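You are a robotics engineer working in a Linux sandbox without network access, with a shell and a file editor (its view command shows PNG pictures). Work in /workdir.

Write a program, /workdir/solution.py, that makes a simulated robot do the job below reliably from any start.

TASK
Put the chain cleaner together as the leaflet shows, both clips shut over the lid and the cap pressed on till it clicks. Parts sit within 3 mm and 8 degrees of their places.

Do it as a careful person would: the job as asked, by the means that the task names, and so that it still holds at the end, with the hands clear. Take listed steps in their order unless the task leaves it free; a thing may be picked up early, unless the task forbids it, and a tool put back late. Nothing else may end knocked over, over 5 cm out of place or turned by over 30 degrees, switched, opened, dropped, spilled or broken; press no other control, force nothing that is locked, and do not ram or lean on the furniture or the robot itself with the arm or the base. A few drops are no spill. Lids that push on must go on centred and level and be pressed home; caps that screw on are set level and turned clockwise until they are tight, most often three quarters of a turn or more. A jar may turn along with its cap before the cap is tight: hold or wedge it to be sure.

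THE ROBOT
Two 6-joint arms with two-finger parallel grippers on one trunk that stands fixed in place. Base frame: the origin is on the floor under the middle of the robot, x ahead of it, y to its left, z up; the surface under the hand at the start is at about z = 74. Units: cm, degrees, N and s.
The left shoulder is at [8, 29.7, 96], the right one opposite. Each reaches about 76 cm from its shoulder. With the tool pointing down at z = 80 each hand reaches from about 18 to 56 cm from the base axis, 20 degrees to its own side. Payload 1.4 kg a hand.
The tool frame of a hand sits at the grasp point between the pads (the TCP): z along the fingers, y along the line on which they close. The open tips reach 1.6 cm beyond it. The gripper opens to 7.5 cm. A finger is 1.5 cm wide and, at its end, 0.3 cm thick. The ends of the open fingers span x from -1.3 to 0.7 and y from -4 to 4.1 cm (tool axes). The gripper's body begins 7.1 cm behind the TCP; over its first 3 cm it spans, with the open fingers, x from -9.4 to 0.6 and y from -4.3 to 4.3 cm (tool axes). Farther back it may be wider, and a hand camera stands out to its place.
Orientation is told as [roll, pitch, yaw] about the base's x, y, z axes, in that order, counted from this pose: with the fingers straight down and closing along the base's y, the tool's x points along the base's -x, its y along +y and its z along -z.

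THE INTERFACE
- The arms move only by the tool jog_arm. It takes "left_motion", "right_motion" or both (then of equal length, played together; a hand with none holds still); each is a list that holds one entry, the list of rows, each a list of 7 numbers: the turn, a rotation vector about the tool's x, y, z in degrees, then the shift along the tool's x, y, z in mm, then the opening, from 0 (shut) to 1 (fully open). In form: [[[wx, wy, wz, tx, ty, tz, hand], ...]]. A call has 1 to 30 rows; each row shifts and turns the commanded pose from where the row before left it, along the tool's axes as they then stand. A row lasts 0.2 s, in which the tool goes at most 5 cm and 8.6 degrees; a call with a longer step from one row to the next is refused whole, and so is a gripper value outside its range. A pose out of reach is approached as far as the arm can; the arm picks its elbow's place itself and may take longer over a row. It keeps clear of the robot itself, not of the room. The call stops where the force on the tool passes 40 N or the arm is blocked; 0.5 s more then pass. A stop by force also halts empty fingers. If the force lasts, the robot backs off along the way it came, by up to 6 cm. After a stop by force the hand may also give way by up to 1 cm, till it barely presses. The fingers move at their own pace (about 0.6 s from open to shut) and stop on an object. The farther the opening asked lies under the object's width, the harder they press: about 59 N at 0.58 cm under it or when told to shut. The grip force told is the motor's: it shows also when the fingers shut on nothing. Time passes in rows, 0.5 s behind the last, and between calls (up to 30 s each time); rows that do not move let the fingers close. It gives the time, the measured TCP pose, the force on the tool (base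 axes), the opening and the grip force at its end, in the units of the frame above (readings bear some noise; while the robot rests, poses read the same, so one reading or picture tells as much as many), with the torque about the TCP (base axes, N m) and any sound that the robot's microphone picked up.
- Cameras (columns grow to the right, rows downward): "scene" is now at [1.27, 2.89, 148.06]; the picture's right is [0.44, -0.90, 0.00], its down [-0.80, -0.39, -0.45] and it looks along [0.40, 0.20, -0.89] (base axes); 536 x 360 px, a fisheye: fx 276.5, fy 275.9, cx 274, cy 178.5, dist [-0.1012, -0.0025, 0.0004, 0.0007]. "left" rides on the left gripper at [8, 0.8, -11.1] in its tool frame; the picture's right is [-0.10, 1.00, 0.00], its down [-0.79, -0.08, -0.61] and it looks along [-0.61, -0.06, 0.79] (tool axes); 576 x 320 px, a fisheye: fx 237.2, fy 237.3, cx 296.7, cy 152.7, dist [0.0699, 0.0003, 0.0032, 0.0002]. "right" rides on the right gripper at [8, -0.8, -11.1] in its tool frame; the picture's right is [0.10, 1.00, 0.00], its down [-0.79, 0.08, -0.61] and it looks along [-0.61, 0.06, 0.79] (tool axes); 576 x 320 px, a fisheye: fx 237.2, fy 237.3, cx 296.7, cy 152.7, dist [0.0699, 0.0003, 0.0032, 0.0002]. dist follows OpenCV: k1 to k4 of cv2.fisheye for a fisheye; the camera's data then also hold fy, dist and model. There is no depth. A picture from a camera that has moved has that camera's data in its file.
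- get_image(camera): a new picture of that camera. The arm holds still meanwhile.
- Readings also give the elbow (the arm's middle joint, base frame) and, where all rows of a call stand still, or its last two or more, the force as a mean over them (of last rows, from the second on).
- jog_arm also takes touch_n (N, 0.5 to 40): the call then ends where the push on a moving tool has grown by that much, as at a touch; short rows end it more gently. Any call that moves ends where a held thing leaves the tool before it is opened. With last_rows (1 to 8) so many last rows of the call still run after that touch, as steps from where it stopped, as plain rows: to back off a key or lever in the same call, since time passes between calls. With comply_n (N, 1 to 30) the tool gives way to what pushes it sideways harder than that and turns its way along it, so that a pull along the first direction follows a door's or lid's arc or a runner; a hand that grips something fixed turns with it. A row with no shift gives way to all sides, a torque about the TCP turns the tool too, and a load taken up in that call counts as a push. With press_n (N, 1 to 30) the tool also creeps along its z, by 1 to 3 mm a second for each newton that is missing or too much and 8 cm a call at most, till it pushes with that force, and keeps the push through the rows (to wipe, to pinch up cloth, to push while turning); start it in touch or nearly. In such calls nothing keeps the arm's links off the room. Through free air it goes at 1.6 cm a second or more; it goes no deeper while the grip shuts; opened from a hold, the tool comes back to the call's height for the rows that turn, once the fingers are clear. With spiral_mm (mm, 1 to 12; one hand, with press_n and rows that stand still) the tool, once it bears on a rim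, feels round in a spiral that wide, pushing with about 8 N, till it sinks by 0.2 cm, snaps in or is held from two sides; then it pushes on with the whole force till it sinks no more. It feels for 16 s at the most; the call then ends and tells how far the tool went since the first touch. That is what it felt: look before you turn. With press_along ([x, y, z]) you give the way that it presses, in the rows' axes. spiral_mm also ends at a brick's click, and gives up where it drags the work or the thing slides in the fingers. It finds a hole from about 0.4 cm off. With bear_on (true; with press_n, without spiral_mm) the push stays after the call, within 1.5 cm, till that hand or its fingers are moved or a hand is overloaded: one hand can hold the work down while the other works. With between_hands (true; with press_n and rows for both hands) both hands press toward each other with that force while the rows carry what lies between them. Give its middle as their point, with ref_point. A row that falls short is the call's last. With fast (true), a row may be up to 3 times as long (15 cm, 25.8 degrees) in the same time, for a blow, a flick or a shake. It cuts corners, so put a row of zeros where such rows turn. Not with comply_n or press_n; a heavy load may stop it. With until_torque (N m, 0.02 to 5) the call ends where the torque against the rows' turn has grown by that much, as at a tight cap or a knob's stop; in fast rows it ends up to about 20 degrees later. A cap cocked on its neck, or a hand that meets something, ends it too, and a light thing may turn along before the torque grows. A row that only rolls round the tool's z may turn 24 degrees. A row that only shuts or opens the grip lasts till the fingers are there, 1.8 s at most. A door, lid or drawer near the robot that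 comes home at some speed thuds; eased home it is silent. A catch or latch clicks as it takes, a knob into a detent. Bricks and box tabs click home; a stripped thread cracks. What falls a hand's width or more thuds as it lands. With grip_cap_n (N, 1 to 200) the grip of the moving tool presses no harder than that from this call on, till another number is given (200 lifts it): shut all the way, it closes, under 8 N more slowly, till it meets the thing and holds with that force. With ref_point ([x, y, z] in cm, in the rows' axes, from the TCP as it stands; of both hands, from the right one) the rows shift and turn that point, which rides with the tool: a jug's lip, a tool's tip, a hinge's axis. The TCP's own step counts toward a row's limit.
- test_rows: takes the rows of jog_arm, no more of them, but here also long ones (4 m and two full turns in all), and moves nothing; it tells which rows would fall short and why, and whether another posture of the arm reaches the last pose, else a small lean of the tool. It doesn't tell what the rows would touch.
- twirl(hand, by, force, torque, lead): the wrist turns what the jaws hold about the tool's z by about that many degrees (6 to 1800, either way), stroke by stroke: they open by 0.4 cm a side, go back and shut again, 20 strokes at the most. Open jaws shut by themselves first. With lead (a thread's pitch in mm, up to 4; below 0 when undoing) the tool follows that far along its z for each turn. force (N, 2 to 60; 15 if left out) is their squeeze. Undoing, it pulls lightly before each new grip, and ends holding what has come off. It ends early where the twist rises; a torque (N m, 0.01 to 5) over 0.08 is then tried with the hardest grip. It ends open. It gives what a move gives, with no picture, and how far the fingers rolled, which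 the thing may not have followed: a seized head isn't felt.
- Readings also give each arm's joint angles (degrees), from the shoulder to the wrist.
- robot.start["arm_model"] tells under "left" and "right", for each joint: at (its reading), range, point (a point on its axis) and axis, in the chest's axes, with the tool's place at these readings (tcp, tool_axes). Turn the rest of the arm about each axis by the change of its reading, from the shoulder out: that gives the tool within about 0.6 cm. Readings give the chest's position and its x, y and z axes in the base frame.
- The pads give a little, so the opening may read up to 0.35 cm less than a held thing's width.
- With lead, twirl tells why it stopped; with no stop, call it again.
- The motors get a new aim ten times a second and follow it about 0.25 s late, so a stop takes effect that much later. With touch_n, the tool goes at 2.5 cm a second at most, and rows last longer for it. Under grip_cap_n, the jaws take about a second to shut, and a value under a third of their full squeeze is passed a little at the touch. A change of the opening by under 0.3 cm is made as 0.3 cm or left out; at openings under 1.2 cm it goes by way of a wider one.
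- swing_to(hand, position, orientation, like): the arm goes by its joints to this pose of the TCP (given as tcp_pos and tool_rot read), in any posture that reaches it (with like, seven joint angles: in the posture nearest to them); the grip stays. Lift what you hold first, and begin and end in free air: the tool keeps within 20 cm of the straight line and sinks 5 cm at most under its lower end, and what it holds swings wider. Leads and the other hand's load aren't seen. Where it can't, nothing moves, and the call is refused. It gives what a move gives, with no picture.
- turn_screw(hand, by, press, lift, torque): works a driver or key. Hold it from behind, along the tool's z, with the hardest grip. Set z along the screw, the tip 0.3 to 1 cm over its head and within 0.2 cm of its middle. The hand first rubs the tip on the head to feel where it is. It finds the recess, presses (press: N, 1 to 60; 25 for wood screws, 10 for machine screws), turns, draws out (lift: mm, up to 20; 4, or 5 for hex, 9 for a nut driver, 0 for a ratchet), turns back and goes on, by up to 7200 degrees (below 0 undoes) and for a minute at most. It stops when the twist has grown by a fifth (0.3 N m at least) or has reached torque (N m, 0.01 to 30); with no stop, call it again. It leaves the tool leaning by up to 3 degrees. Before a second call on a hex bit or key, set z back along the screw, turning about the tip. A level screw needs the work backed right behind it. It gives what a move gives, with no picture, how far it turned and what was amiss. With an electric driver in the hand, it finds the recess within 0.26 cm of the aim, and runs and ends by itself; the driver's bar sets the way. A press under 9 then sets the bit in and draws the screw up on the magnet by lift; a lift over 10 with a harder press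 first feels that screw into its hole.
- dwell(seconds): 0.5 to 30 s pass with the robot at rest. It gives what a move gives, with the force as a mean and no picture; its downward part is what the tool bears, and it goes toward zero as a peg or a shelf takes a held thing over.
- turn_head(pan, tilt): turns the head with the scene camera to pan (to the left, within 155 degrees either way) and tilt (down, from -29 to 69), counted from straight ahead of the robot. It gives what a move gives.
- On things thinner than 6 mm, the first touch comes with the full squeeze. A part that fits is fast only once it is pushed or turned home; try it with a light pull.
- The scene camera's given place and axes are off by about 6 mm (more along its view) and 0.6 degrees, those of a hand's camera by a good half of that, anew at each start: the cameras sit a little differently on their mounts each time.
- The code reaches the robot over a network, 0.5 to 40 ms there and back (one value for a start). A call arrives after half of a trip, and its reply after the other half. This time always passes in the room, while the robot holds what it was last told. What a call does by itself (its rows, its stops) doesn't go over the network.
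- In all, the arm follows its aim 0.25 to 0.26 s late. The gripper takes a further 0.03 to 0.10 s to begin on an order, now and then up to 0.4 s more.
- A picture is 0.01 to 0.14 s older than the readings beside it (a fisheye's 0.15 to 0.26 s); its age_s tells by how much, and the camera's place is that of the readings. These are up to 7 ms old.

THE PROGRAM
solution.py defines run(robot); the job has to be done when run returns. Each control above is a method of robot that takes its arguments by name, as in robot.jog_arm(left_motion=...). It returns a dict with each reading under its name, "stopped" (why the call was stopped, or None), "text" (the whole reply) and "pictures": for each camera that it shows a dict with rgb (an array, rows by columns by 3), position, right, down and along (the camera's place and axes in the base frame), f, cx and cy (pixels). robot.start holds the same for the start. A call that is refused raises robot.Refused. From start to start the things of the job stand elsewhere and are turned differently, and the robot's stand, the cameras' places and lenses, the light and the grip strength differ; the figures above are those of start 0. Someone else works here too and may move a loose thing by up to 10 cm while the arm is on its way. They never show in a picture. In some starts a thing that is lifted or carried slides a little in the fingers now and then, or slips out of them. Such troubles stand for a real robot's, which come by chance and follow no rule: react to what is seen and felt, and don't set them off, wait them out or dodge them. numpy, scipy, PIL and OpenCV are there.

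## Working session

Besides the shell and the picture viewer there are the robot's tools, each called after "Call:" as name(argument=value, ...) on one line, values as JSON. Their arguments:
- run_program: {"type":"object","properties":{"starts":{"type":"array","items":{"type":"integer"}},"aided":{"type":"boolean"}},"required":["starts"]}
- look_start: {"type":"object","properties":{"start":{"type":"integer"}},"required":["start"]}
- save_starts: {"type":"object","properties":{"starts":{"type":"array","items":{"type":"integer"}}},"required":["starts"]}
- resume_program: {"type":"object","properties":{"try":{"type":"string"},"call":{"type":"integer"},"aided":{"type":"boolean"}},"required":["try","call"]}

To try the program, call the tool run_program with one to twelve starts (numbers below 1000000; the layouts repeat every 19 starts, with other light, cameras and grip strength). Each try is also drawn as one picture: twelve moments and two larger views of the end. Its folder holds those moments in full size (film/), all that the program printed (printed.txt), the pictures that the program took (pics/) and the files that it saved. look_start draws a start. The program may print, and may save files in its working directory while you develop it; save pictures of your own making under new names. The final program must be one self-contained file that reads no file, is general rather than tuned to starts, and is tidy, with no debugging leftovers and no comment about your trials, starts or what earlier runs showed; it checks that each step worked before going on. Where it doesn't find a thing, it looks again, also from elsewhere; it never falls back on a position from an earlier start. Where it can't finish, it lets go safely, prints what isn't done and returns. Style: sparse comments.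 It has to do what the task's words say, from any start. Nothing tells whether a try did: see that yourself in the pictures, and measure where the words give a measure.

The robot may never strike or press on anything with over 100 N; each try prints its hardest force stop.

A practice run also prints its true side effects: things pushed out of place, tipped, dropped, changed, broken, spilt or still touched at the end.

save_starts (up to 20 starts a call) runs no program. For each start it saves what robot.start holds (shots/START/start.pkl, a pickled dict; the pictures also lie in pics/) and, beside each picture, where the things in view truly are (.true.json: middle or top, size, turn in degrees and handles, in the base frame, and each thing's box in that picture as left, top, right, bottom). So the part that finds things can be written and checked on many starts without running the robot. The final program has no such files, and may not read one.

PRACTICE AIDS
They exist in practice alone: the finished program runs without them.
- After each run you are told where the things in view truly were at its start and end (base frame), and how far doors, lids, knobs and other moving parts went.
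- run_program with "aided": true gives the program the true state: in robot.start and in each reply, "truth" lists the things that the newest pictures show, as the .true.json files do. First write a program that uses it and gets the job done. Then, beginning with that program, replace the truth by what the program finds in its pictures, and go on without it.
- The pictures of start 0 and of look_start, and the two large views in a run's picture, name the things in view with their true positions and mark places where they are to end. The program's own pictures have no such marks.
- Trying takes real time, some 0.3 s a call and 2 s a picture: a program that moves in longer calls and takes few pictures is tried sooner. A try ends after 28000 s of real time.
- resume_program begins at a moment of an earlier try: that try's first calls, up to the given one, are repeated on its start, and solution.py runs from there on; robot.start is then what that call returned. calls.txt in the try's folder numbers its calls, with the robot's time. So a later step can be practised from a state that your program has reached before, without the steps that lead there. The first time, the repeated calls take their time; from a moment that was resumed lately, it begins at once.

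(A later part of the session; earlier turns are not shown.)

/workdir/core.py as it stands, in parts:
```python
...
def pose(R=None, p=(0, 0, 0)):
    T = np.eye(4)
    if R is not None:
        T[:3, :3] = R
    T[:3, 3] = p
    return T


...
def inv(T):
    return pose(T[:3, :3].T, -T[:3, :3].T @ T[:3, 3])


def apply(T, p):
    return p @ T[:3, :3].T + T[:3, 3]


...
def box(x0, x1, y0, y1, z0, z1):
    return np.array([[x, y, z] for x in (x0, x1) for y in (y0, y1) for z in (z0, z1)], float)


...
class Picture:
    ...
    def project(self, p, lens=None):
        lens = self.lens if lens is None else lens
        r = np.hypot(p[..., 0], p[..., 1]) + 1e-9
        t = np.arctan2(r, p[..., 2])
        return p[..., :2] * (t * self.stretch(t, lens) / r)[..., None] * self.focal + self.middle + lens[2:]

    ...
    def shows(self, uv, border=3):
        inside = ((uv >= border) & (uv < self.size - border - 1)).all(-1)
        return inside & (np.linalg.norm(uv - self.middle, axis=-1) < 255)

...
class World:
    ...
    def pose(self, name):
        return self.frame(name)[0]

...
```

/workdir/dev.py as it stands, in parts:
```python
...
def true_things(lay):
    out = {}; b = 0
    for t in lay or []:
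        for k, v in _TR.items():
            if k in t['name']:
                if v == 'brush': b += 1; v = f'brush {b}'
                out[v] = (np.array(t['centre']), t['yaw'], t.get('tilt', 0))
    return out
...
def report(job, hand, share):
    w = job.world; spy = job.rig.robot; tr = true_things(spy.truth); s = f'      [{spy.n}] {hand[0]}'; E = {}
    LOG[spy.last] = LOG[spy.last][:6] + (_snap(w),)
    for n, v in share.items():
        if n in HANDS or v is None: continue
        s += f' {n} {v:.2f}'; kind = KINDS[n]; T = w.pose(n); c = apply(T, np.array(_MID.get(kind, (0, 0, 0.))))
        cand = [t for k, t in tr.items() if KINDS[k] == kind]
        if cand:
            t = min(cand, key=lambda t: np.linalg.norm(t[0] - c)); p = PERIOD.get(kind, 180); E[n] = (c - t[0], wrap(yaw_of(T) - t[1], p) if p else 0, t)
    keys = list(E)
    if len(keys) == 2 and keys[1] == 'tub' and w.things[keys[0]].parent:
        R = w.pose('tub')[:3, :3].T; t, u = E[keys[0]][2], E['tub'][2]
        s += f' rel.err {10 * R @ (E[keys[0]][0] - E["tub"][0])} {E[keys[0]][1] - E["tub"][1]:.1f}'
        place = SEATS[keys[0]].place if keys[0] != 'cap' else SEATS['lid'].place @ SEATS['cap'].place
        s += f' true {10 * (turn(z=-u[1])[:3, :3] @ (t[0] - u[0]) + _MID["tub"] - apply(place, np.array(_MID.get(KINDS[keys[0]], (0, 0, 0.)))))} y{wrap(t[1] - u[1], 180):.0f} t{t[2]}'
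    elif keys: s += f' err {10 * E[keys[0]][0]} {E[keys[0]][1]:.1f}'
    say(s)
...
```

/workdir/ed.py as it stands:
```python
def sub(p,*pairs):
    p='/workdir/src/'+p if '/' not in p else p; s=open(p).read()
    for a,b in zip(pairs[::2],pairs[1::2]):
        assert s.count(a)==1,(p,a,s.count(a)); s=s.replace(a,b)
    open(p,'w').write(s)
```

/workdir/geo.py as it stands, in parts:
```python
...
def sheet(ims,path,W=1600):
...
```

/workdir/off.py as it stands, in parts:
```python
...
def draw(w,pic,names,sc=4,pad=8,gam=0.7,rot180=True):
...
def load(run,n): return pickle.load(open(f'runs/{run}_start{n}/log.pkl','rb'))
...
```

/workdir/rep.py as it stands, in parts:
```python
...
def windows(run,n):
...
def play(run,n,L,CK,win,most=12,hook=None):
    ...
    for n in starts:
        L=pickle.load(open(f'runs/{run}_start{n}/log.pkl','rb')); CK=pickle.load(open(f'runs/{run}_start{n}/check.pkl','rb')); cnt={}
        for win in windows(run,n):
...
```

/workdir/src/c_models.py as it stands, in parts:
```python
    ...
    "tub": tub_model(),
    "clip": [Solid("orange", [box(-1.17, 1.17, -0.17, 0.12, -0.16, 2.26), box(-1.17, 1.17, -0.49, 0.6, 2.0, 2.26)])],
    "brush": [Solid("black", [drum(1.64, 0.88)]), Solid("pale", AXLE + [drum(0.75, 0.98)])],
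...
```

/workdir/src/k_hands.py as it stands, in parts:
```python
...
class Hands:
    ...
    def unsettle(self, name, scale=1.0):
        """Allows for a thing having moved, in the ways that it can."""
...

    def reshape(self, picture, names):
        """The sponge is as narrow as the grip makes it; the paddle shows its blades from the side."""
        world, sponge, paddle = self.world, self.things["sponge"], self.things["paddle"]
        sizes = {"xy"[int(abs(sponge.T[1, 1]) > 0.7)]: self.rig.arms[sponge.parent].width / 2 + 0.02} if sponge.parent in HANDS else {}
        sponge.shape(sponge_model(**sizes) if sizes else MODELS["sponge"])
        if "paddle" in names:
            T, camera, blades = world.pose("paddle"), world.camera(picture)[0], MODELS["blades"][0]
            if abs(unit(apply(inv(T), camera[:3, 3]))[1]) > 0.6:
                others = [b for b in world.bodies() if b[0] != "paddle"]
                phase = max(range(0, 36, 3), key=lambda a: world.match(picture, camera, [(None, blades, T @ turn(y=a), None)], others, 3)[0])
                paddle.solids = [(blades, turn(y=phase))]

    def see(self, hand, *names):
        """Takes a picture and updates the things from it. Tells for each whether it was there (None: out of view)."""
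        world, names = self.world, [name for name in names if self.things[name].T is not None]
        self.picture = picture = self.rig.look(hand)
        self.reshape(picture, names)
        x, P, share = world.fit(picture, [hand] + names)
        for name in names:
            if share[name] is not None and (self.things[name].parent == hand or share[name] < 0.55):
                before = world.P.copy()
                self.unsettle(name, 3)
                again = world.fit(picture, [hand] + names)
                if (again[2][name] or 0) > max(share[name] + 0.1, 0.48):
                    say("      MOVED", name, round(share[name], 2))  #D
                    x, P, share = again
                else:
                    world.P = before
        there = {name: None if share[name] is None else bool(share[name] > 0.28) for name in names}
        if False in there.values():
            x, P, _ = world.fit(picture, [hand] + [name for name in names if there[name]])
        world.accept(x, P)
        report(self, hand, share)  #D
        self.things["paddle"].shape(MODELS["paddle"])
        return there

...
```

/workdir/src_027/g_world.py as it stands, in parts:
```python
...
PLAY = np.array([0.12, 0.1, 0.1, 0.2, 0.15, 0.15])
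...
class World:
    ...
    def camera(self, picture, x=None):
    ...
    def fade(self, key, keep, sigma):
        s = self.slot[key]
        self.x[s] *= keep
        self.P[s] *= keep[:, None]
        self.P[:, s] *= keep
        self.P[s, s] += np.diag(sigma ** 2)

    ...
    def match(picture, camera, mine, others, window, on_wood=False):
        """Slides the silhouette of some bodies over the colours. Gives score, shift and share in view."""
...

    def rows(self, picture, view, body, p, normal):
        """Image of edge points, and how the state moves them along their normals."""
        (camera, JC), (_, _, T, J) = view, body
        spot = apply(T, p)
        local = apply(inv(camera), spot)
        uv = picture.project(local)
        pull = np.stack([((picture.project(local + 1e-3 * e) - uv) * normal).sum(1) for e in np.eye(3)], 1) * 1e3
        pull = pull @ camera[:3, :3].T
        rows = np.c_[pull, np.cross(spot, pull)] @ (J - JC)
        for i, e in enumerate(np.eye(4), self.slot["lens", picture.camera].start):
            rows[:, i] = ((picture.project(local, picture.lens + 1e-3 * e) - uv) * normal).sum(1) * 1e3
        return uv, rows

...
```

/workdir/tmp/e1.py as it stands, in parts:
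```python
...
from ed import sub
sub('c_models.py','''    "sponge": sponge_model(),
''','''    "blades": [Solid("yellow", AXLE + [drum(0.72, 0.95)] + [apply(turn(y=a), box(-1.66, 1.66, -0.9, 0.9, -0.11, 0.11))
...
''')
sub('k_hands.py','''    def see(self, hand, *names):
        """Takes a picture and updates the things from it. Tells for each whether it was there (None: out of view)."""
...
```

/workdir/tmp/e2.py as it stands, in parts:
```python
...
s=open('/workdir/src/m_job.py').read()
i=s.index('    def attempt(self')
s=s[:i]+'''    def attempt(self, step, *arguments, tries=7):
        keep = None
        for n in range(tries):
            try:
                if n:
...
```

View /workdir/tmp/s.png

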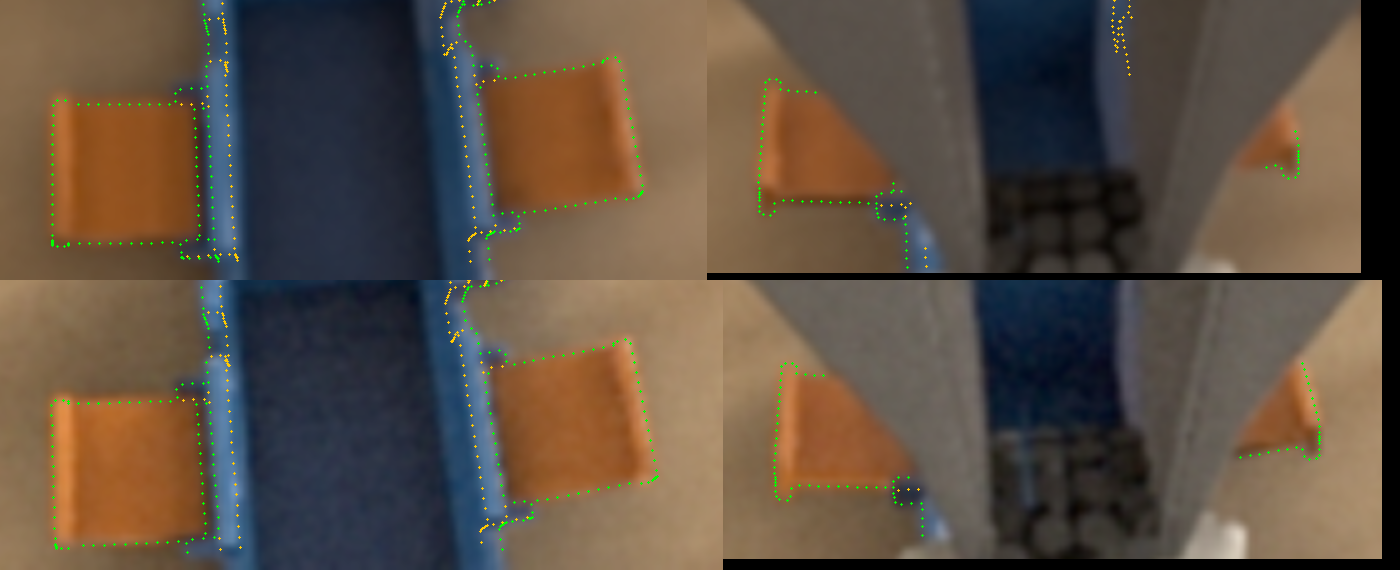

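```bash
cd /workdir && export OMP_NUM_THREADS=1 OPENBLAS_NUM_THREADS=1; python3 - <<'E'
from ed import sub
sub('c_models.py','''box(-1.17, 1.17, -0.49, 0.6, 2.0, 2.26)])],''','''box(-1.17, 1.17, -0.49, 0.6, 2.0, 2.26)],
                   keep=lambda p: np.abs(p[:, 0]) < 1.15)],''')
sub('k_hands.py','''            if share[name] is not None and (self.things[name].parent == hand or share[name] < 0.55):
                before = world.P.copy()
                self.unsettle(name, 3)
''','''            own = self.things[name].parent == hand
            if share[name] is not None and (own or share[name] < 0.55 and world.bare_share(picture, name) > 0.25):
                before = world.P.copy()
                self.unsettle(name, 3)
                if not own:
                    self.unsettle_arm(hand)
''','''    def reshape(self''','''    def unsettle_arm(self, hand):
        self.world.fade(("play", hand), np.ones(6), 2 * PLAY)

    def reshape(self''')
sub('g_world.py','''    def rows(self, picture, view''','''    def bare_share(self, picture, name):
        """How much of a thing the picture shows."""
        bodies = self.bodies()
        return self.match(picture, self.camera(picture)[0], [b for b in bodies if b[0] == name], [b for b in bodies if b[0] != name], 0)[2]

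    def rows(self, picture, view''')
E
./build.sh; (python3 rep.py 028 lid 4,5,7 > tmp/r1.txt &  python3 rep.py 028 lid 8,9,10,11 > tmp/r2.txt; wait); cat tmp/r1.txt tmp/r2.txt
```

```text
lid 4@512[-2.7 -1.1 0.6 -0.2] 4@623[0.3 -1.2 0.7 0.8] 4@721[-0.8 -1.5 0.7 1.9] 5@590[-1. -0.  0.5 0.4] 5@695[-0.3 -0.9 0.8 0.2] 5@820[-0.2 -0.3 0.1 0.6] 7@601[-2.4 0. -0.2 -0.7] 
   rms [1.47, 0.91, 0.56, 0.87]
lid 8@713[1.8 -1.1 0.4 1.7] 9@576[-0.1 -0.5 0. -0.2] 10@792[-1.1 -0.2 0.8 -1.1] 10@912[-1.2 -0.5 0.4 -0.8] 11@753[-1. -0.2 1.3 0.2] 
   rms [1.19, 0.61, 0.73, 1.0]
```

```bash
cd /workdir && export OMP_NUM_THREADS=1 OPENBLAS_NUM_THREADS=1; (python3 rep.py 028 lid 7 -v > tmp/r1.txt &  python3 rep.py 028 lid 4,8 -v @512 @713 > tmp/r2.txt; wait); cat tmp/r1.txt tmp/r2.txt | cut -c5-
```

```text
  [585] l lid 0.89 tub 0.46 rel.err [-3.1 -0.5  0.5] -1.8 true [ 2.   0.5 33. ] y2 t1
  [592] l lid 0.91 tub 0.55 rel.err [-3.2 -0.6  0.8] -1.9 true [ 2.   0.5 33. ] y2 t1
  MOVED lid 0.53
  [593] r lid 0.68 tub 0.73 rel.err [-1.6 -0.6 -0.2] -1.8 true [ 2.   0.5 33. ] y2 t1
  MOVED lid 0.76
  [595] l lid 0.91 tub 0.40 rel.err [-3.3 -0.8  0.6] -1.1 true [ 6.   1.2 10. ] y1 t1
  MOVED lid 0.51
  [596] r lid 0.81 tub 0.89 rel.err [-2.7 -0.8 -0.4] -1.1 true [ 6.   1.2 10. ] y1 t1
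  [600] l lid 0.90 tub 0.41 rel.err [-3.  -0.6  0.3] -1.2 true [5.2 0.1 8. ] y1 t1
  [601] r lid 0.69 tub 0.89 rel.err [-2.9 -0.6  0.2] -1.1 true [5.2 0.1 8. ] y1 t1
  [612] l lid 0.91 tub 0.43 rel.err [-2.7  0.4 -0.3] 0.2 true [ 4.5 -1.2 12. ] y2 t2
  MOVED lid 0.54
  [613] r lid 0.84 tub 0.85 rel.err [-1.7  0.4 -0.3] 0.2 true [ 4.5 -1.2 12. ] y2 t2
  [625] l lid 0.91 tub 0.53 rel.err [-3.1  0.3  0. ] -1.4 true [ 4.5 -1.2 10. ] y3 t2
  MOVED lid 0.53
  [626] r lid 0.81 tub 0.86 rel.err [-2.6  0.3 -0.4] -1.3 true [ 4.5 -1.2 10. ] y3 t2
  [634] l lid 0.83 tub 0.46 rel.err [-2.3  1.  -0.7] -1.7 true [ 3.5 -1.3 11. ] y4 t2
7@601[-2.4 0. -0.2 -0.7] 
ms [2.4, 0.03, 0.17, 0.73]
  MOVED lid 0.83
  [501] l lid 0.94 tub 0.84 rel.err [-2.2 -0.8  0.6] -0.3 true [ 0.5 -0.2 35. ] y0 t0
  [505] l lid 0.92 tub 0.79 rel.err [-2.4 -0.7  0.9] -0.3 true [ 0.5 -0.2 35. ] y0 t0
  [506] r lid 0.71 tub 0.77 rel.err [-2.3 -0.8  0.3] -0.2 true [ 0.5 -0.2 35. ] y0 t0
  [508] l lid 0.92 tub 0.77 rel.err [-2.8 -1.4  1.1] -0.1 true [4.6 0.1 9. ] y0 t0
  [509] r lid 0.61 tub 0.79 rel.err [-2.8 -1.4  1.1] -0.1 true [4.6 0.1 9. ] y0 t0
  [511] l lid 0.89 tub 0.41 rel.err [-3.  -1.3  0.2] -0.1 true [4.3 1.1 9. ] y0 t0
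  [512] r lid 0.61 tub 0.83 rel.err [-2.9 -1.3  0.2] -0.1 true [4.3 1.1 9. ] y0 t0
  [522] l lid 0.89 tub 0.40 rel.err [-2.6 -0.9  0.9] -0.3 true [3.4 0.7 9. ] y0 t0
  [523] r lid 0.61 tub 0.83 rel.err [-2.4 -0.9  0.5] -0.4 true [3.4 0.7 9. ] y0 t0
  [538] l lid 0.88 tub 0.36 rel.err [-3.1 -1.   1.3] -0.3 true [4.3 1.1 7. ] y0 t1
  [539] r lid 0.58 tub 0.81 rel.err [-2.9 -1.1  1. ] -0.2 true [4.3 1.1 7. ] y0 t1
  [550] l lid 0.92 tub 0.58 rel.err [-3.1 -1.9  0.5] 1.5 true [5.3 1.4 9. ] y-3 t1
  [700] l lid 0.75 tub 0.55 rel.err [-1.9 -0.5 -1.3] 2.1 true [ 1.3  0.1 33. ] y-1 t0
  [706] l lid 0.73 tub 0.58 rel.err [-1.9 -0.6 -1.4] 2.1 true [ 1.3  0.1 33. ] y-1 t0
  [707] r lid 0.86 tub 0.73 rel.err [-2.3 -0.5 -0.2] 2.0 true [ 1.3  0.1 33. ] y-1 t0
  [709] l lid 0.77 tub 0.78 rel.err [-2.9 -1.4 -0.4] 1.3 true [4.1 1.1 9. ] y-2 t0
  MOVED lid 0.54
  [710] r lid 0.87 tub 0.89 rel.err [ 2.1 -1.4  0.3] 1.3 true [4.1 1.1 9. ] y-2 t0
  MOVED lid 0.66
  [712] l lid 0.82 tub 0.59 rel.err [-2.9 -1.7 -0.1] 1.3 true [5.  1.5 9. ] y-2 t0
  MOVED lid 0.54
  [713] r lid 0.86 tub 0.88 rel.err [ 2.3 -1.7  0.2] 1.4 true [5.  1.5 9. ] y-2 t0
  MOVED lid 0.65
  [726] l lid 0.79 tub 0.68 rel.err [-2.7 -1.2 -0.1] 2.4 true [4.1 1.1 8. ] y-2 t0
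  MOVED lid 0.53
  [727] r lid 0.87 tub 0.89 rel.err [ 2.2 -1.2 -0.1] 2.3 true [4.1 1.1 8. ] y-2 t0
  MOVED lid 0.64
  [736] l lid 0.80 tub 0.73 rel.err [-2.9 -0.5  1.3] 1.7 true [-1.1  0.3  8. ] y-2 t1
  MOVED lid 0.5
  [737] r lid 0.76 tub 0.90 rel.err [ 1.  -0.5  1. ] 1.5 true [-1.1  0.3  8. ] y-2 t1
  MOVED lid 0.64
  [748] l lid 0.79 tub 0.57 rel.err [-2.9 -0.5  0.5] 0.2 true [ 2.4 -0.4  8. ] y0 t1
4@512[-2.7 -1.1 0.6 -0.2] 8@713[1.8 -1.1 0.4 1.7] 
ms [2.33, 1.12, 0.48, 1.24]
```

```bash
cd /workdir && export OMP_NUM_THREADS=1 OPENBLAS_NUM_THREADS=1; cat > t32.py <<'E'
from rep import *
import off
run,n=sys.argv[1],int(sys.argv[2]); at=int(sys.argv[3]); want=[int(a) for a in sys.argv[4:]]
L=pickle.load(open(f'runs/{run}_start{n}/log.pkl','rb')); CK=pickle.load(open(f'runs/{run}_start{n}/check.pkl','rb')); ims=[]
win=[w for w in windows(run,n) if w[3]==at][0]
for c in want:
    _,job=play(run,n,L,CK,win,most=win[1].index(c)+1,hook=default_hook); w=job.world; pic=job.picture; sc=4; print(OUT[-1])
    cam=w.camera(pic)[0]; im=off.draw(w,pic,['tub','lid'],sc,None,rot180=False)
    for B in ([box(-8.3,-6.5,-2.6,2.6,-1,2.8),box(-1,1,-2.6,2.6,2.8,3.7)] if pic.camera=='left' else [box(-8.3,-5,-2.6,2.6,-2,2.8),box(5,8.3,-2.6,2.6,-2,2.8)]):
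        U=pic.project(apply(inv(cam)@w.pose('lid'),B)); a=(np.maximum(U.min(0)-6,0)*sc).astype(int); b=((U.max(0)+6)*sc).astype(int); i=im[a[1]:b[1],a[0]:b[0]]
        if i.size: ims.append(cv2.rotate(i,cv2.ROTATE_180))
off.sheet(ims,'tmp/s.png',1400)
E
python3 t32.py 028 8 713 712 713
```

```text
      [712] l lid 0.82 tub 0.59 rel.err [-2.851 -1.68  -0.127] 1.3 true [5.037 1.475 9.   ] y-2 t0
      [713] r lid 0.86 tub 0.88 rel.err [ 2.272 -1.708  0.222] 1.4 true [5.037 1.475 9.   ] y-2 t0
```

View /workdir/tmp/s.png

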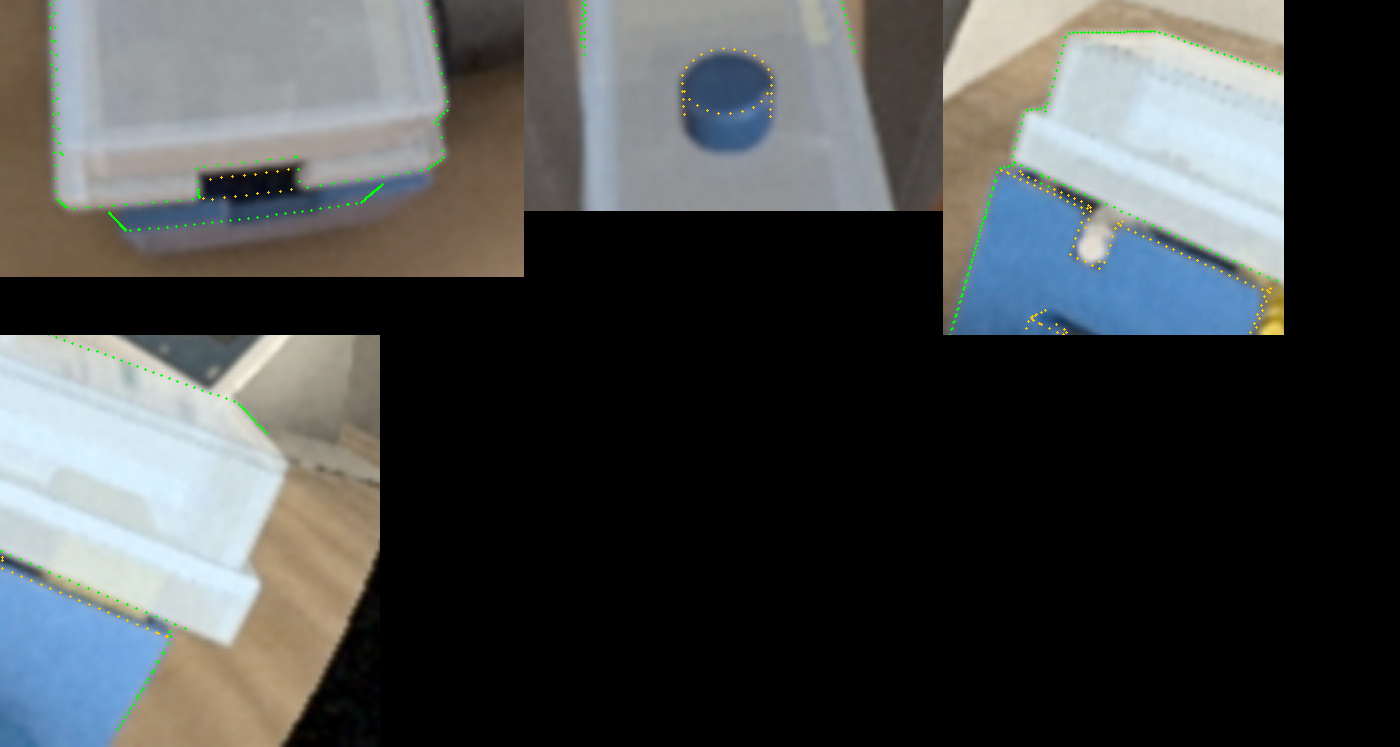

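```bash
cd /workdir && export OMP_NUM_THREADS=1 OPENBLAS_NUM_THREADS=1; (python3 rep.py 028 magnet 5,10,11 -v @163 @175 @134 > tmp/r1.txt & python3 - <<'E' > tmp/r2.txt
from rep import *
for n in (4,5,7,8,9,10,11,13):
    L=pickle.load(open(f'runs/028_start{n}/log.pkl','rb')); s=f'{n}:'
    for win in windows('028',n):
        T=[true_things(e[4]).get('tub') for e in L if e[0]=='pic' and e[5] in win[1]]; T=[np.r_[t[0][:2]*10,t[1]] for t in T if t]
        d=T[-1]-T[0]
        if len(T)>9 or np.abs(d).max()>0: s+=f' {win[0]}/{len(T)}'+str(np.rint(d).astype(int).tolist()).replace(' ','')
    print(s)
E
wait); cat tmp/r2.txt; cut -c5- tmp/r1.txt
```

```text
4: sponge/11[1,0,0] handle/15[0,0,0] lid/17[0,0,-1] lid/17[0,-2,-1] lid/17[0,0,0] lid/17[0,0,0] lid/17[0,0,0] lid/15[2,0,0] cap/19[0,0,0] cap/21[0,0,0] cap/17[0,0,0] cap/19[0,0,0]
5: handle/11[0,0,0] lid/17[1,1,1] lid/17[0,0,0] lid/13[0,0,0]
7: magnet/9[-1,0,0] handle/19[0,1,0] lid/17[1,1,1]
8: magnet/9[-1,0,0] sponge/9[1,0,0] handle/17[0,0,-1] handle/17[0,0,0] handle/17[0,1,0] lid/15[0,0,-1]
9: handle/17[0,0,0] lid/15[2,-1,1]
10: magnet/17[-13,-27,-27] magnet/9[0,0,-1] handle/15[0,0,0] lid/17[0,1,0] lid/11[0,0,1]
11: magnet/17[0,1,0] magnet/11[0,0,0] sponge/9[0,-1,1] handle/15[0,0,-1] lid/15[12,4,-1]
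13: magnet/17[0,0,0] magnet/17[10,-4,-11] magnet/15[-1,-8,-8]
  [147] l magnet 0.75 tub 0.50 rel.err [-0.8 -1.2 -4.4] -0.4 true [ 3.5  1.4 43.5] y11 t4
  [155] l magnet 0.71 tub 0.50 rel.err [-0.8 -1.3 -4.5] -0.4 true [ 3.5  1.4 43.5] y11 t4
  [156] r magnet 0.29 tub 0.87 rel.err [-0.8 -0.9 -3.7] -0.3 true [ 3.5  1.4 43.5] y11 t4
  [158] l magnet 0.69 tub 0.54 rel.err [-0.  -0.8 -3.6] -0.3 true [ 1.5  1.  19.5] y11 t4
  [159] r magnet 0.41 tub 0.86 rel.err [-0.1 -1.  -3.9] -0.3 true [ 1.5  1.  19.5] y11 t4
  [162] l tub 0.50 err [-1.9 -5.2 -0. ] 0.4
  [163] r magnet 0.45 tub 0.85 rel.err [-0.1 -1.6 -4. ] -0.4 true [ 2.5  1.2 17.5] y8 t4
  [167] l tub 0.53 err [-2.  -4.5 -0.1] 0.8
  [168] r magnet 0.40 tub 0.87 rel.err [-0.9 -1.8 -4.7] -0.8 true [-0.8  2.5 11.5] y9 t4
  MOVED magnet 0.46
  [157] l magnet 0.61 tub 0.55 rel.err [-0.7 -2.3  0.2] 1.0 true [ 2.7  7.7 44.5] y84 t0
  MOVED magnet 0.69
  [161] l magnet 0.81 tub 0.53 rel.err [-0.5 -2.7  0.1] 1.0 true [ 2.7  7.7 44.5] y84 t1
  [162] r magnet 0.73 tub 0.70 rel.err [-0.5 -2.8 -0.2] 1.2 true [ 2.7  7.7 44.5] y84 t1
  [164] l magnet 0.69 tub 0.82 rel.err [-0.2 -3.1 -0.8] 1.1 true [ 2.4  5.5 43.5] y83 t12
  [165] r magnet 0.63 tub 0.83 rel.err [-0.1 -2.9 -0.4] 1.1 true [ 2.4  5.5 43.5] y83 t12
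  [174] l magnet 0.80 tub 0.87 rel.err [-0.6 -3.3 -0.5] 1.1 true [ 3.   6.8 43.5] y81 t13
  [175] r magnet 0.58 tub 0.81 rel.err [-0.5 -3.2 -0.1] 1.1 true [ 3.   6.8 43.5] y81 t13
  MOVED magnet 0.43
  [196] l magnet 0.68 tub 0.09 rel.err [ 2.8 -2.4 -2.2] -7.9 true [ 4.1 36.2 22.5] y-90 t13
  MOVED tub 0.37
  [197] r tub 0.93 err [ 2.6 -4.6 -0. ] -1.3
  [218] l magnet 0.71 tub 0.20 rel.err [  2.3 -11.1  -1.7] -4.7 true [ 2.6 32.8 24.5] y-84 t15
  MOVED tub 0.38
  [219] r tub 0.90 err [ 2.  -2.6 -0. ] -1.2
  [240] l magnet 0.72 tub 0.45 rel.err [ 0.7 -1.6 -1.3] 0.6 true [ 2.6 32.6 24.5] y-84 t15
  [110] l magnet 0.79 tub 0.83 rel.err [ 0.6  0.5 -0.2] -1.4 true [-1.   3.9 44.5] y0 t2
  [120] l magnet 0.83 tub 0.81 rel.err [ 1.1  0.6 -0. ] -1.4 true [-1.   3.9 44.5] y0 t2
  [121] r magnet 0.82 tub 0.83 rel.err [ 1.2  0.7 -0.1] -1.6 true [-1.   3.9 44.5] y0 t2
  [123] l magnet 0.89 tub 0.88 rel.err [ 1.1  0.6 -0.7] -1.6 true [-1.   3.9 44.5] y-1 t3
  [124] r magnet 0.82 tub 0.84 rel.err [ 1.1  0.6 -0.6] -1.6 true [-1.   3.9 44.5] y-1 t3
  [133] l magnet 0.89 tub 0.89 rel.err [ 0.6  0.7 -0.6] -1.6 true [ 0.8  4.6 44.5] y1 t4
  [134] r magnet 0.74 tub 0.86 rel.err [ 0.6  0.8 -0.5] -1.6 true [ 0.8  4.6 44.5] y1 t4
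  MOVED magnet 0.52
  [155] l magnet 0.65 tub 0.93 rel.err [ 0.8  0.1 -0.8] -1.5 true [ 2.1  4.  43.5] y-4 t16
  MOVED magnet 0.5
  [156] r magnet 0.80 tub 0.90 rel.err [ 1.   2.8 -0.7] -1.5 true [ 2.1  4.  43.5] y-4 t16
  [177] l magnet 0.81 tub 0.76 rel.err [ 0.3  1.7 -0.4] -1.7 true [ 5.2  7.3 44.5] y2 t5
  [178] r magnet 0.77 tub 0.90 rel.err [ 0.3  1.8 -0.2] -1.7 true [ 5.2  7.3 44.5] y2 t5
  [199] l magnet 0.81 tub 0.83 rel.err [ 0.3  0.9 -0.2] -1.8 true [ 6.7  9.  44.5] y3 t3
et 5@163[-0.5 -1.7 -4.3 -0.6] 10@175[-0.5 -3.2 -0.1 1.1] 11@134[0.6 1.8 -0.5 -1.6] 
ms [0.55, 2.34, 2.53, 1.17]
```

```bash
cd /workdir && export OMP_NUM_THREADS=1 OPENBLAS_NUM_THREADS=1; grep -v "stops so far" runs/028_start5/log.txt | awk '/\[13[0-9]\]/,/\[159\]/' | cut -c1-120 | head -20; grep -v "stops so far" runs/028_start13/log.txt | awk '/\[12[0-9]\]/,/FAILED/' | cut -c1-120 | head -24;  python3 show.py 028 5 magnet,left,+22 4 143 147 156 159
```

```text
      [130] r magnet 0.87 tub 0.85 paddle 0.61 cap 0.55 err [ 1.6 -2.2  0. ] 0.0
      [137] l magnet 0.53 tub 0.86 cap 0.87 err [ 0.3 -3.5  0.1] 0.0
      [139] l magnet 0.66 tub 0.87 cap 0.94 err [ 0.  -3.4  0.1] 0.0
      [141] l magnet 0.56 tub 0.92 cap 0.96 err [-0.6 -3.8  0.1] 0.0
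    took magnet width 1.44 43.8
      [143] l magnet 0.52 err [-0.5 -4.9 -0.1] 0.0
      MOVED magnet 0.62
      [145] l magnet 0.75 err [-0.5 -6.  -4.1] 0.0
  <checkpoint 145 insert>
      [147] l magnet 0.75 tub 0.54 rel.err [-0.8 -1.2 -4.2] -0.3 true [ 3.5  1.4 43.5] y11 t4
      view (np.float64(5.236514360648743), array([ 62.6,  36.1, 105.4,   5.2,  80.7, -49.9]), array([  23.1, -295.6,   2
      [155] l magnet 0.71 tub 0.55 rel.err [-0.8 -1.2 -4.4] -0.3 true [ 3.5  1.4 43.5] y11 t4
      [156] r magnet 0.32 tub 0.85 rel.err [-0.8 -1.  -3.9] -0.3 true [ 3.5  1.4 43.5] y11 t4
      [158] l magnet 0.69 tub 0.57 rel.err [-0.1 -0.9 -3.7] -0.3 true [ 1.5  1.  19.5] y11 t4
      [159] r magnet 0.41 tub 0.83 rel.err [-0.1 -1.1 -4. ] -0.3 true [ 1.5  1.  19.5] y11 t4
      [120] l magnet 0.77 tub 0.64 rel.err [ 0.5 -0.   0.7] -0.2 true [-1.6  0.7 14.5] y-4 t1
      [121] r magnet 0.76 tub 0.85 rel.err [ 0.4 -0.1  0.5] -0.2 true [-1.6  0.7 14.5] y-4 t1
      [130] l magnet 0.77 tub 0.62 rel.err [ 0.3 -0.8  0.1] -0.1 true [ 1.2  1.7 12.5] y-8 t2
      [131] r magnet 0.85 tub 0.85 rel.err [ 0.4 -0.8  0.2] -0.1 true [ 1.2  1.7 12.5] y-8 t2
    HOP magnet 0 1 [-0. -0.  0.] [-1.2  1.3 -4.3] -6.5
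      [134] l magnet 0.77 tub 0.60 rel.err [0.3 0.1 0.2] -0.3 true [-0.3  0.1  3.5] y-8 t2
      [135] r tub 0.82 err [-7.1  3.2 -0. ] 0.2
    IN? -6.2
    DOWN 0 0.43 1.86 [-3.1, 2.4, -0.9]
      [137] l magnet 0.77 tub 0.54 rel.err [ 0.5 -0.4  0.7] -0.2 true [-0.3  0.1  2.5] y-3 t1
      [138] r tub 0.85 err [-7.2  2.3 -0. ] 0.1
    DOWN 1 0.33 1.76 [0.5, -1.9, 3.2]
      [140] l magnet 0.77 tub 0.56 rel.err [ 0.5 -0.4  0.7] -0.1 true [-0.3  0.1  2.5] y-3 t1
      [141] r tub 0.84 err [-7.3  2.4 -0.1] 0.1
    DOWN 2 0.34 1.77 [-2.5, 0.7, 3.7]
      [143] l magnet 0.77 tub 0.55 rel.err [ 0.5 -0.3  0.9] -0.1 true [-0.3  0.1  2.5] y-3 t1
      [144] r tub 0.83 err [-7.   3.  -0.1] 0.1
    DOWN 3 0.35 1.77 [1.1, -1.8, 3.1]
      [146] l magnet 0.77 tub 0.57 rel.err [ 0.5 -0.3  1. ] -0.1 true [-0.3  0.1  2.5] y-3 t1
      [147] r tub 0.85 err [-7.3  2.4 -0.1] 0.1
    DOWN 4 0.36 1.78 [1.1, -2.4, 3.6]
      [149] l magnet 0.77 tub 0.57 rel.err [ 0.6 -0.1  0.9] -0.2 true [-0.3  0.1  2.5] y-3 t1
      [150] r tub 0.84 err [-7.1  2.8 -0.1] 0.2
    DOWN 5 0.38 1.77 [-1.2, 0.0, 5.1]
```

View /workdir/tmp/s.png

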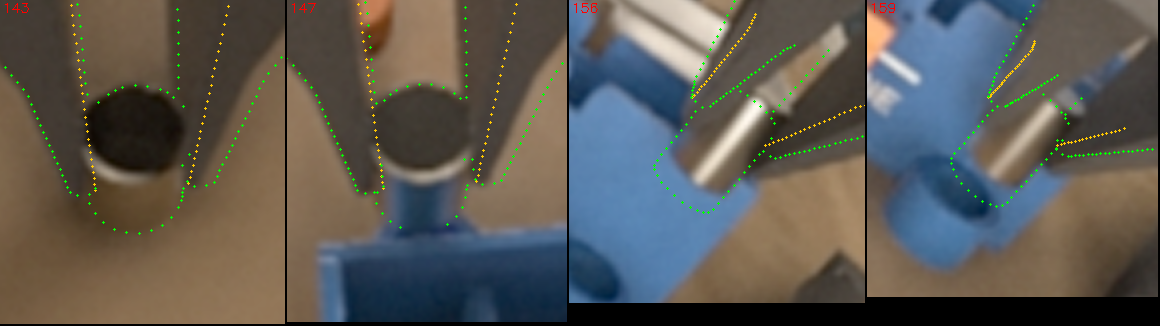

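```bash
cd /workdir && export OMP_NUM_THREADS=1 OPENBLAS_NUM_THREADS=1; grep -v "stops so far" runs/028_start4/log.txt | awk '/\[106[0-9]\]/,/FAILED/' | grep -v "\] l \|view" | cut -c1-125 | head -24; grep "SEATED magnet\|SEATED lid\|SEATED cap\|SEATED sponge" runs/028_start*/log.txt | sed 's/runs.028_start//; s/.log.txt: *SEATED//' | sort -k2,2 | tr '\n' ';'; python3 show.py 028 4 cap,lid,+30 3 1079 1080
```

```text
      [1062] r lid 0.70 tub 0.84 rel.err [-0.8 -0.1  1.2] -0.1 true [-0.  -0.2  7. ] y0 t3
    HOP lid 6 2 [-0.1  0.5  0.2] [-1.3  0.2 -0.1] -1.3
      [1067] r lid 0.79 tub 0.83 rel.err [-0.3 -0.4  0.2] -0.1 true [-0.  -0.2  3. ] y0 t1
    IN? -1.5
    DOWN 0 0.4 6.25 [-1.1, 0.3, 1.0]
      [1070] r lid 0.81 tub 0.86 rel.err [-0.3 -0.1  1.2] -0.8 true [-0.  -0.2  1. ] y1 t0
    DOWN 1 0.25 6.12 [0.9, 0.6, 1.2]
      [1073] r lid 0.84 tub 0.81 rel.err [-0.2 -0.3  0.5] -0.1 true [-0.  -0.2  1. ] y0 t1
    DOWN 2 0.18 6.08 [2.1, -1.4, 1.4]
      [1076] r lid 0.86 tub 0.84 rel.err [-0.2 -0.1  0.5] -0.1 true [ 0.2 -0.2  1. ] y0 t0
    DOWN 3 0.15 6.05 [1.1, -1.1, 1.2]
      [1080] r lid 0.87 tub 0.80 rel.err [-0.2 -0.   0.4] -0.1 true [ 0.2 -0.2  1. ] y0 t0
    SEATED lid [-0.1 -0.1  1.3] 0.3
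STEP shut_clip (1,) 0
  <checkpoint 1080 >
   [1095] jog_arm None heard: click
    CLIP 1 15 5.68 13.0 heard: click
STEP shut_clip (-1,) 0
  <checkpoint 1098 >
    CLIP -1 15 6.82 9.5 
   [1111] jog_arm None heard: click
    CLIP -1 25 6.54 21.2 heard: click
STEP fit ('cap',) 0
  <checkpoint 1114 >
10 cap [-0.2  0.1 -0.1] 0.9;10 cap [-0.3  0.2 -1.3] 0.4;11 cap [-0.3  0.  -1.6] 1.2;11 cap [-0.3 -0.1 -0.2] 0.8;5 cap [-0.6 -0.1 -0.3] 0.4;5 cap [-0.7  0.1 -1.7] 0.5;8 cap [ 0.   0.2 -0.2] 0.2;8 cap [-0.1 -0.  -1.4] 0.7;9 cap [-0.2 -0.4 -0.1] 0.4;9 cap [-0.3  0.  -1.3] 0.5;10 lid [-0.2 -0.2  0.8] 0.8;11 lid [ 0.  -0.2  1.3] 0.2;4 lid [-0.1 -0.1  1.3] 0.3;5 lid [-0.   0.3  0.6] 0.1;8 lid [-0.2 -0.1  0.4] 0.4;9 lid [-0.2  0.   0.6] 0.7;10 magnet [-0.3 -0.1  0. ] 0.7;11 magnet [-0.8  0.3  0.6] 0.8;4 magnet [-0.1  0.1  0.4] 0.2;5 magnet [ 0.1 -0.   0.4] 0.5;6 magnet [-0.4  0.4  0.2] 0.8;7 magnet [-0.2  0.3  0.8] 1.4;8 magnet [0.3 0.1 0.6] 0.8;9 magnet [-0.1  0.3  0.6] 0.6;10 sponge [-0.2  1.  -0.3] 1.0;11 sponge [-0.3  0.5 -0.1] 0.3;4 sponge [-0.  -0.2 -0.1] 1.0;5 sponge [ 0.  -0.6 -0.2] 0.6;6 sponge [ 0.2  0.6 -0.4] 0.3;7 sponge [ 0.2 -0.2 -0.2] 1.1;8 sponge [0.1 0.7 0.3] 0.6;9 sponge [-0.1  0.2 -0.5] 0.6;
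```

View /workdir/tmp/s.png

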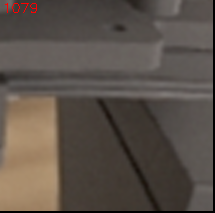

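```bash
cd /workdir && export OMP_NUM_THREADS=1 OPENBLAS_NUM_THREADS=1; grep -v "stops so far" runs/028_start4/log.txt | awk '/checkpoint 1114/,/FAILED/' | grep -v "view" | cut -c1-125 | head -24;  C=$(grep -v "stops so far" runs/028_start4/log.txt | awk '/checkpoint 1114/,/HOP/' | grep -o '\[1[0-9]*\] [lr]' | tail -2 | grep -o '[0-9]*'); python3 show.py 028 4 cap,lid,+35 4 $C
```

```text
  <checkpoint 1114 >
  move cap left 1.6 [41.5 46. ] -15
      [1116] l cap 0.90 err [-1.6 -8.1  0.5] 0.0
      [1118] l cap 0.90 err [-1.7 -8.2  0.5] 0.0
      [1123] l cap 0.82 err [-1.8 -8.3  0.5] 0.0
    took cap width 1.99 17.1
      [1131] l cap 0.72 err [-1.3 -8.6 -0.5] 0.0
      [1133] l cap 0.67 err [-1.3 -7.8  0.4] 0.0
      [1137] l cap 0.68 err [-0.2 -9.   1. ] 0.0
    set down 0.04 0.1
      [1144] l cap 0.96 err [ 0.1 -9.1  0.5] 0.0
      [1146] l cap 0.91 err [-1.8 -7.5  0.5] 0.0
      [1148] l cap 0.88 err [-1.4 -8.2  0.5] 0.0
      [1150] l cap 0.85 err [-1.7 -7.5  0.5] 0.0
    took cap width 2.03 16.3
      [1158] l cap 0.92 err [-1.  -8.2 -0.5] 0.0
      [1160] l cap 0.92 err [-0.6 -9.  -0.2] 0.0
  <checkpoint 1160 insert>
      [1162] l cap 0.92 tub 0.67 rel.err [ 0.1  0.2 -0.3] -0.3 true [ 5.2  0.6 37.5] y-51 t1
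      [1166] l cap 0.92 tub 0.71 lid 0.75 err [-0.4 -8.  -0.6] 0.0
      [1167] r cap 0.46 tub 0.70 lid 0.92 err [-0.5 -8.  -0.5] 0.0
      [1169] l cap 0.92 tub 0.77 lid 0.76 err [-1.1 -8.4 -0.4] 0.0
      [1170] r cap 0.50 tub 0.73 lid 0.91 err [-1.1 -8.4 -0.5] 0.0
      [1179] l cap 0.92 tub 0.80 lid 0.76 err [-0.7 -8.3  0.3] 0.0
```

View /workdir/tmp/s.png

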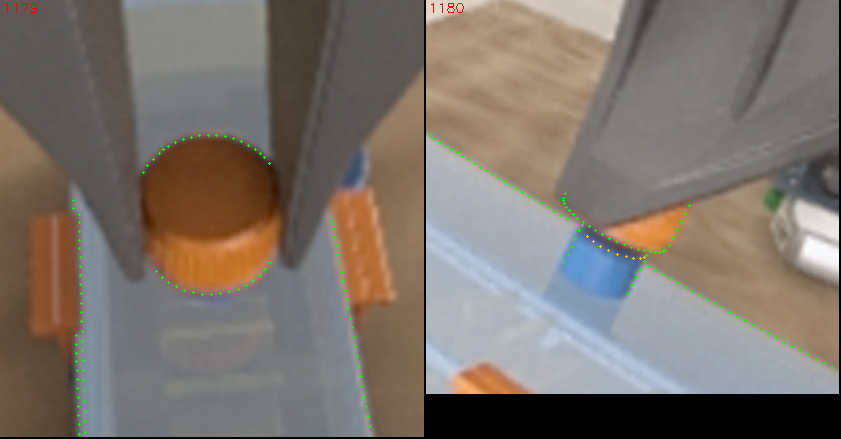

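```bash
cd /workdir && export OMP_NUM_THREADS=1 OPENBLAS_NUM_THREADS=1; python3 - <<'E'
from ed import sub
sub('/workdir/dev.py',"if len(keys) == 2 and keys[1] == 'tub'","if len(keys) >= 2 and keys[1] == 'tub'")
E
grep -v "stops so far" runs/028_start4/log.txt | awk '/checkpoint 1160/,/FAILED/' | grep "HOP\|IN?\|jog" | cut -c1-125 | head -24; python3 - <<'E'
from rep import *
L=pickle.load(open(f'runs/028_start4/log.pkl','rb')); CK=pickle.load(open(f'runs/028_start4/check.pkl','rb'))
win=[w for w in windows('028',4) if w[0]=='cap'][0]; play('028',4,L,CK,win,most=16,hook=default_hook); print('\n'.join(o[:120] for o in OUT if '] r' in o))
for e in L:
    if e[0]=='go' and 1180<e[4]<1196: print(e[4],e[2]['left_tcp_pos'],e[2]['left_ft_force'],e[2]['left_gripper_width'])
E
```

```text
    HOP cap 0 8 [ 0. -0.  0.] [-3.6  0.  -0.8] -0.2
    HOP cap 1 8 [ 0. -0.  0.] [ 2.7  0.2 -0.8] -0.3
    HOP cap 2 8 [ 0. -0.  0.] [5.4 0.  0.5] -0.0
    HOP cap 3 8 [ 0. -0.  0.] [ 7.8 -0.2  0.8] 0.2
    HOP cap 4 8 [ 0. -0.  0.] [8.9 0.6 0.2] 0.0
    HOP cap 5 8 [ 0. -0.  0.] [ 4.8  0.3 -0. ] -2.0
    IN? -0.8
    HOP cap 6 8 [ 0. -0.  0.] [5.6 0.6 0.9] -1.2
    HOP cap 7 8 [ 0. -0.  0.] [5.8 0.2 0.9] -1.4
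    HOP cap 8 8 [ 0. -0.  0.] [8.2 0.3 0.3] 0.1
    HOP cap 9 8 [ 0. -0.  0.] [7.1 0.3 0.5] -0.4
    HOP cap 10 8 [ 0. -0.  0.] [-3.  -0.1  1.1] 0.7
    HOP cap 11 8 [ 0. -0.  0.] [8.3 0.8 0.1] 1.6
      [1167] r cap 0.50 tub 0.79 lid 0.94 rel.err [0.2 0.  0.2] -0.2 true [ 5.2  0.6 37.5] y-51 t1
      [1170] r cap 0.59 tub 0.81 lid 0.94 rel.err [-0.3 -0.4  0.5] -0.2 true [ 5.2  0.6 14.5] y-50 t1
      [1180] r cap 0.54 tub 0.81 lid 0.94 rel.err [ 0.1 -0.2  1.2] -0.2 true [-1.1  0.3  9.5] y-50 t2
      [1202] r cap 0.44 tub 0.81 lid 0.94 rel.err [-0.3  0.3  0.6] -0.2 true [5.2 0.6 9.5] y-50 t2
      [1224] r cap 0.46 tub 0.81 lid 0.94 rel.err [-0.5  0.6  0.6] -0.3 true [10.9 -0.4  9.5] y-48 t2
      [1245] r cap 0.78 tub 0.81 lid 0.95 rel.err [-0.3  0.6  1.1] -0.2 true [6.5 0.1 5.5] y-48 t5
      [1248] r cap 0.50 tub 0.79 lid 0.94 rel.err [0.2 0.5 0.7] -0.2 true [7.4 0.4 9.5] y-48 t4
1181 [36.52, 20.11, 83.96] [-1.7, 1.0, -0.9] 2.03
1182 [36.52, 20.12, 83.96] [-1.9, 1.2, -0.7] 2.03
1183 [36.52, 20.13, 83.96] [-2.4, 1.2, -0.6] 2.03
1184 [36.56, 20.11, 83.96] [-0.1, -0.9, -0.8] 2.03
1185 [36.54, 20.16, 83.96] [-2.2, 0.5, -0.8] 2.03
1186 [36.56, 20.12, 83.96] [0.9, -0.6, 0.0] 2.03
1187 [36.56, 20.1, 83.96] [1.0, -1.0, -1.4] 2.03
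1188 [36.57, 20.14, 83.96] [0.3, -0.1, -0.2] 2.03
1189 [36.43, 20.18, 83.62] [-5.4, 1.8, -1.8] 2.03
1190 [36.69, 20.13, 83.91] [-3.5, 1.0, -1.5] 2.03
1191 [37.02, 20.0, 84.22] [1.4, -0.9, -1.5] 2.03
1192 [36.75, 20.06, 83.68] [0.2, -0.6, -1.2] 2.03
1193 [37.16, 19.88, 84.37] [0.8, -0.7, 0.2] 2.03
1194 [37.18, 19.92, 84.36] [1.0, -0.7, -0.6] 2.03
1195 [37.18, 19.93, 84.36] [0.8, 0.0, -0.3] 2.03
```

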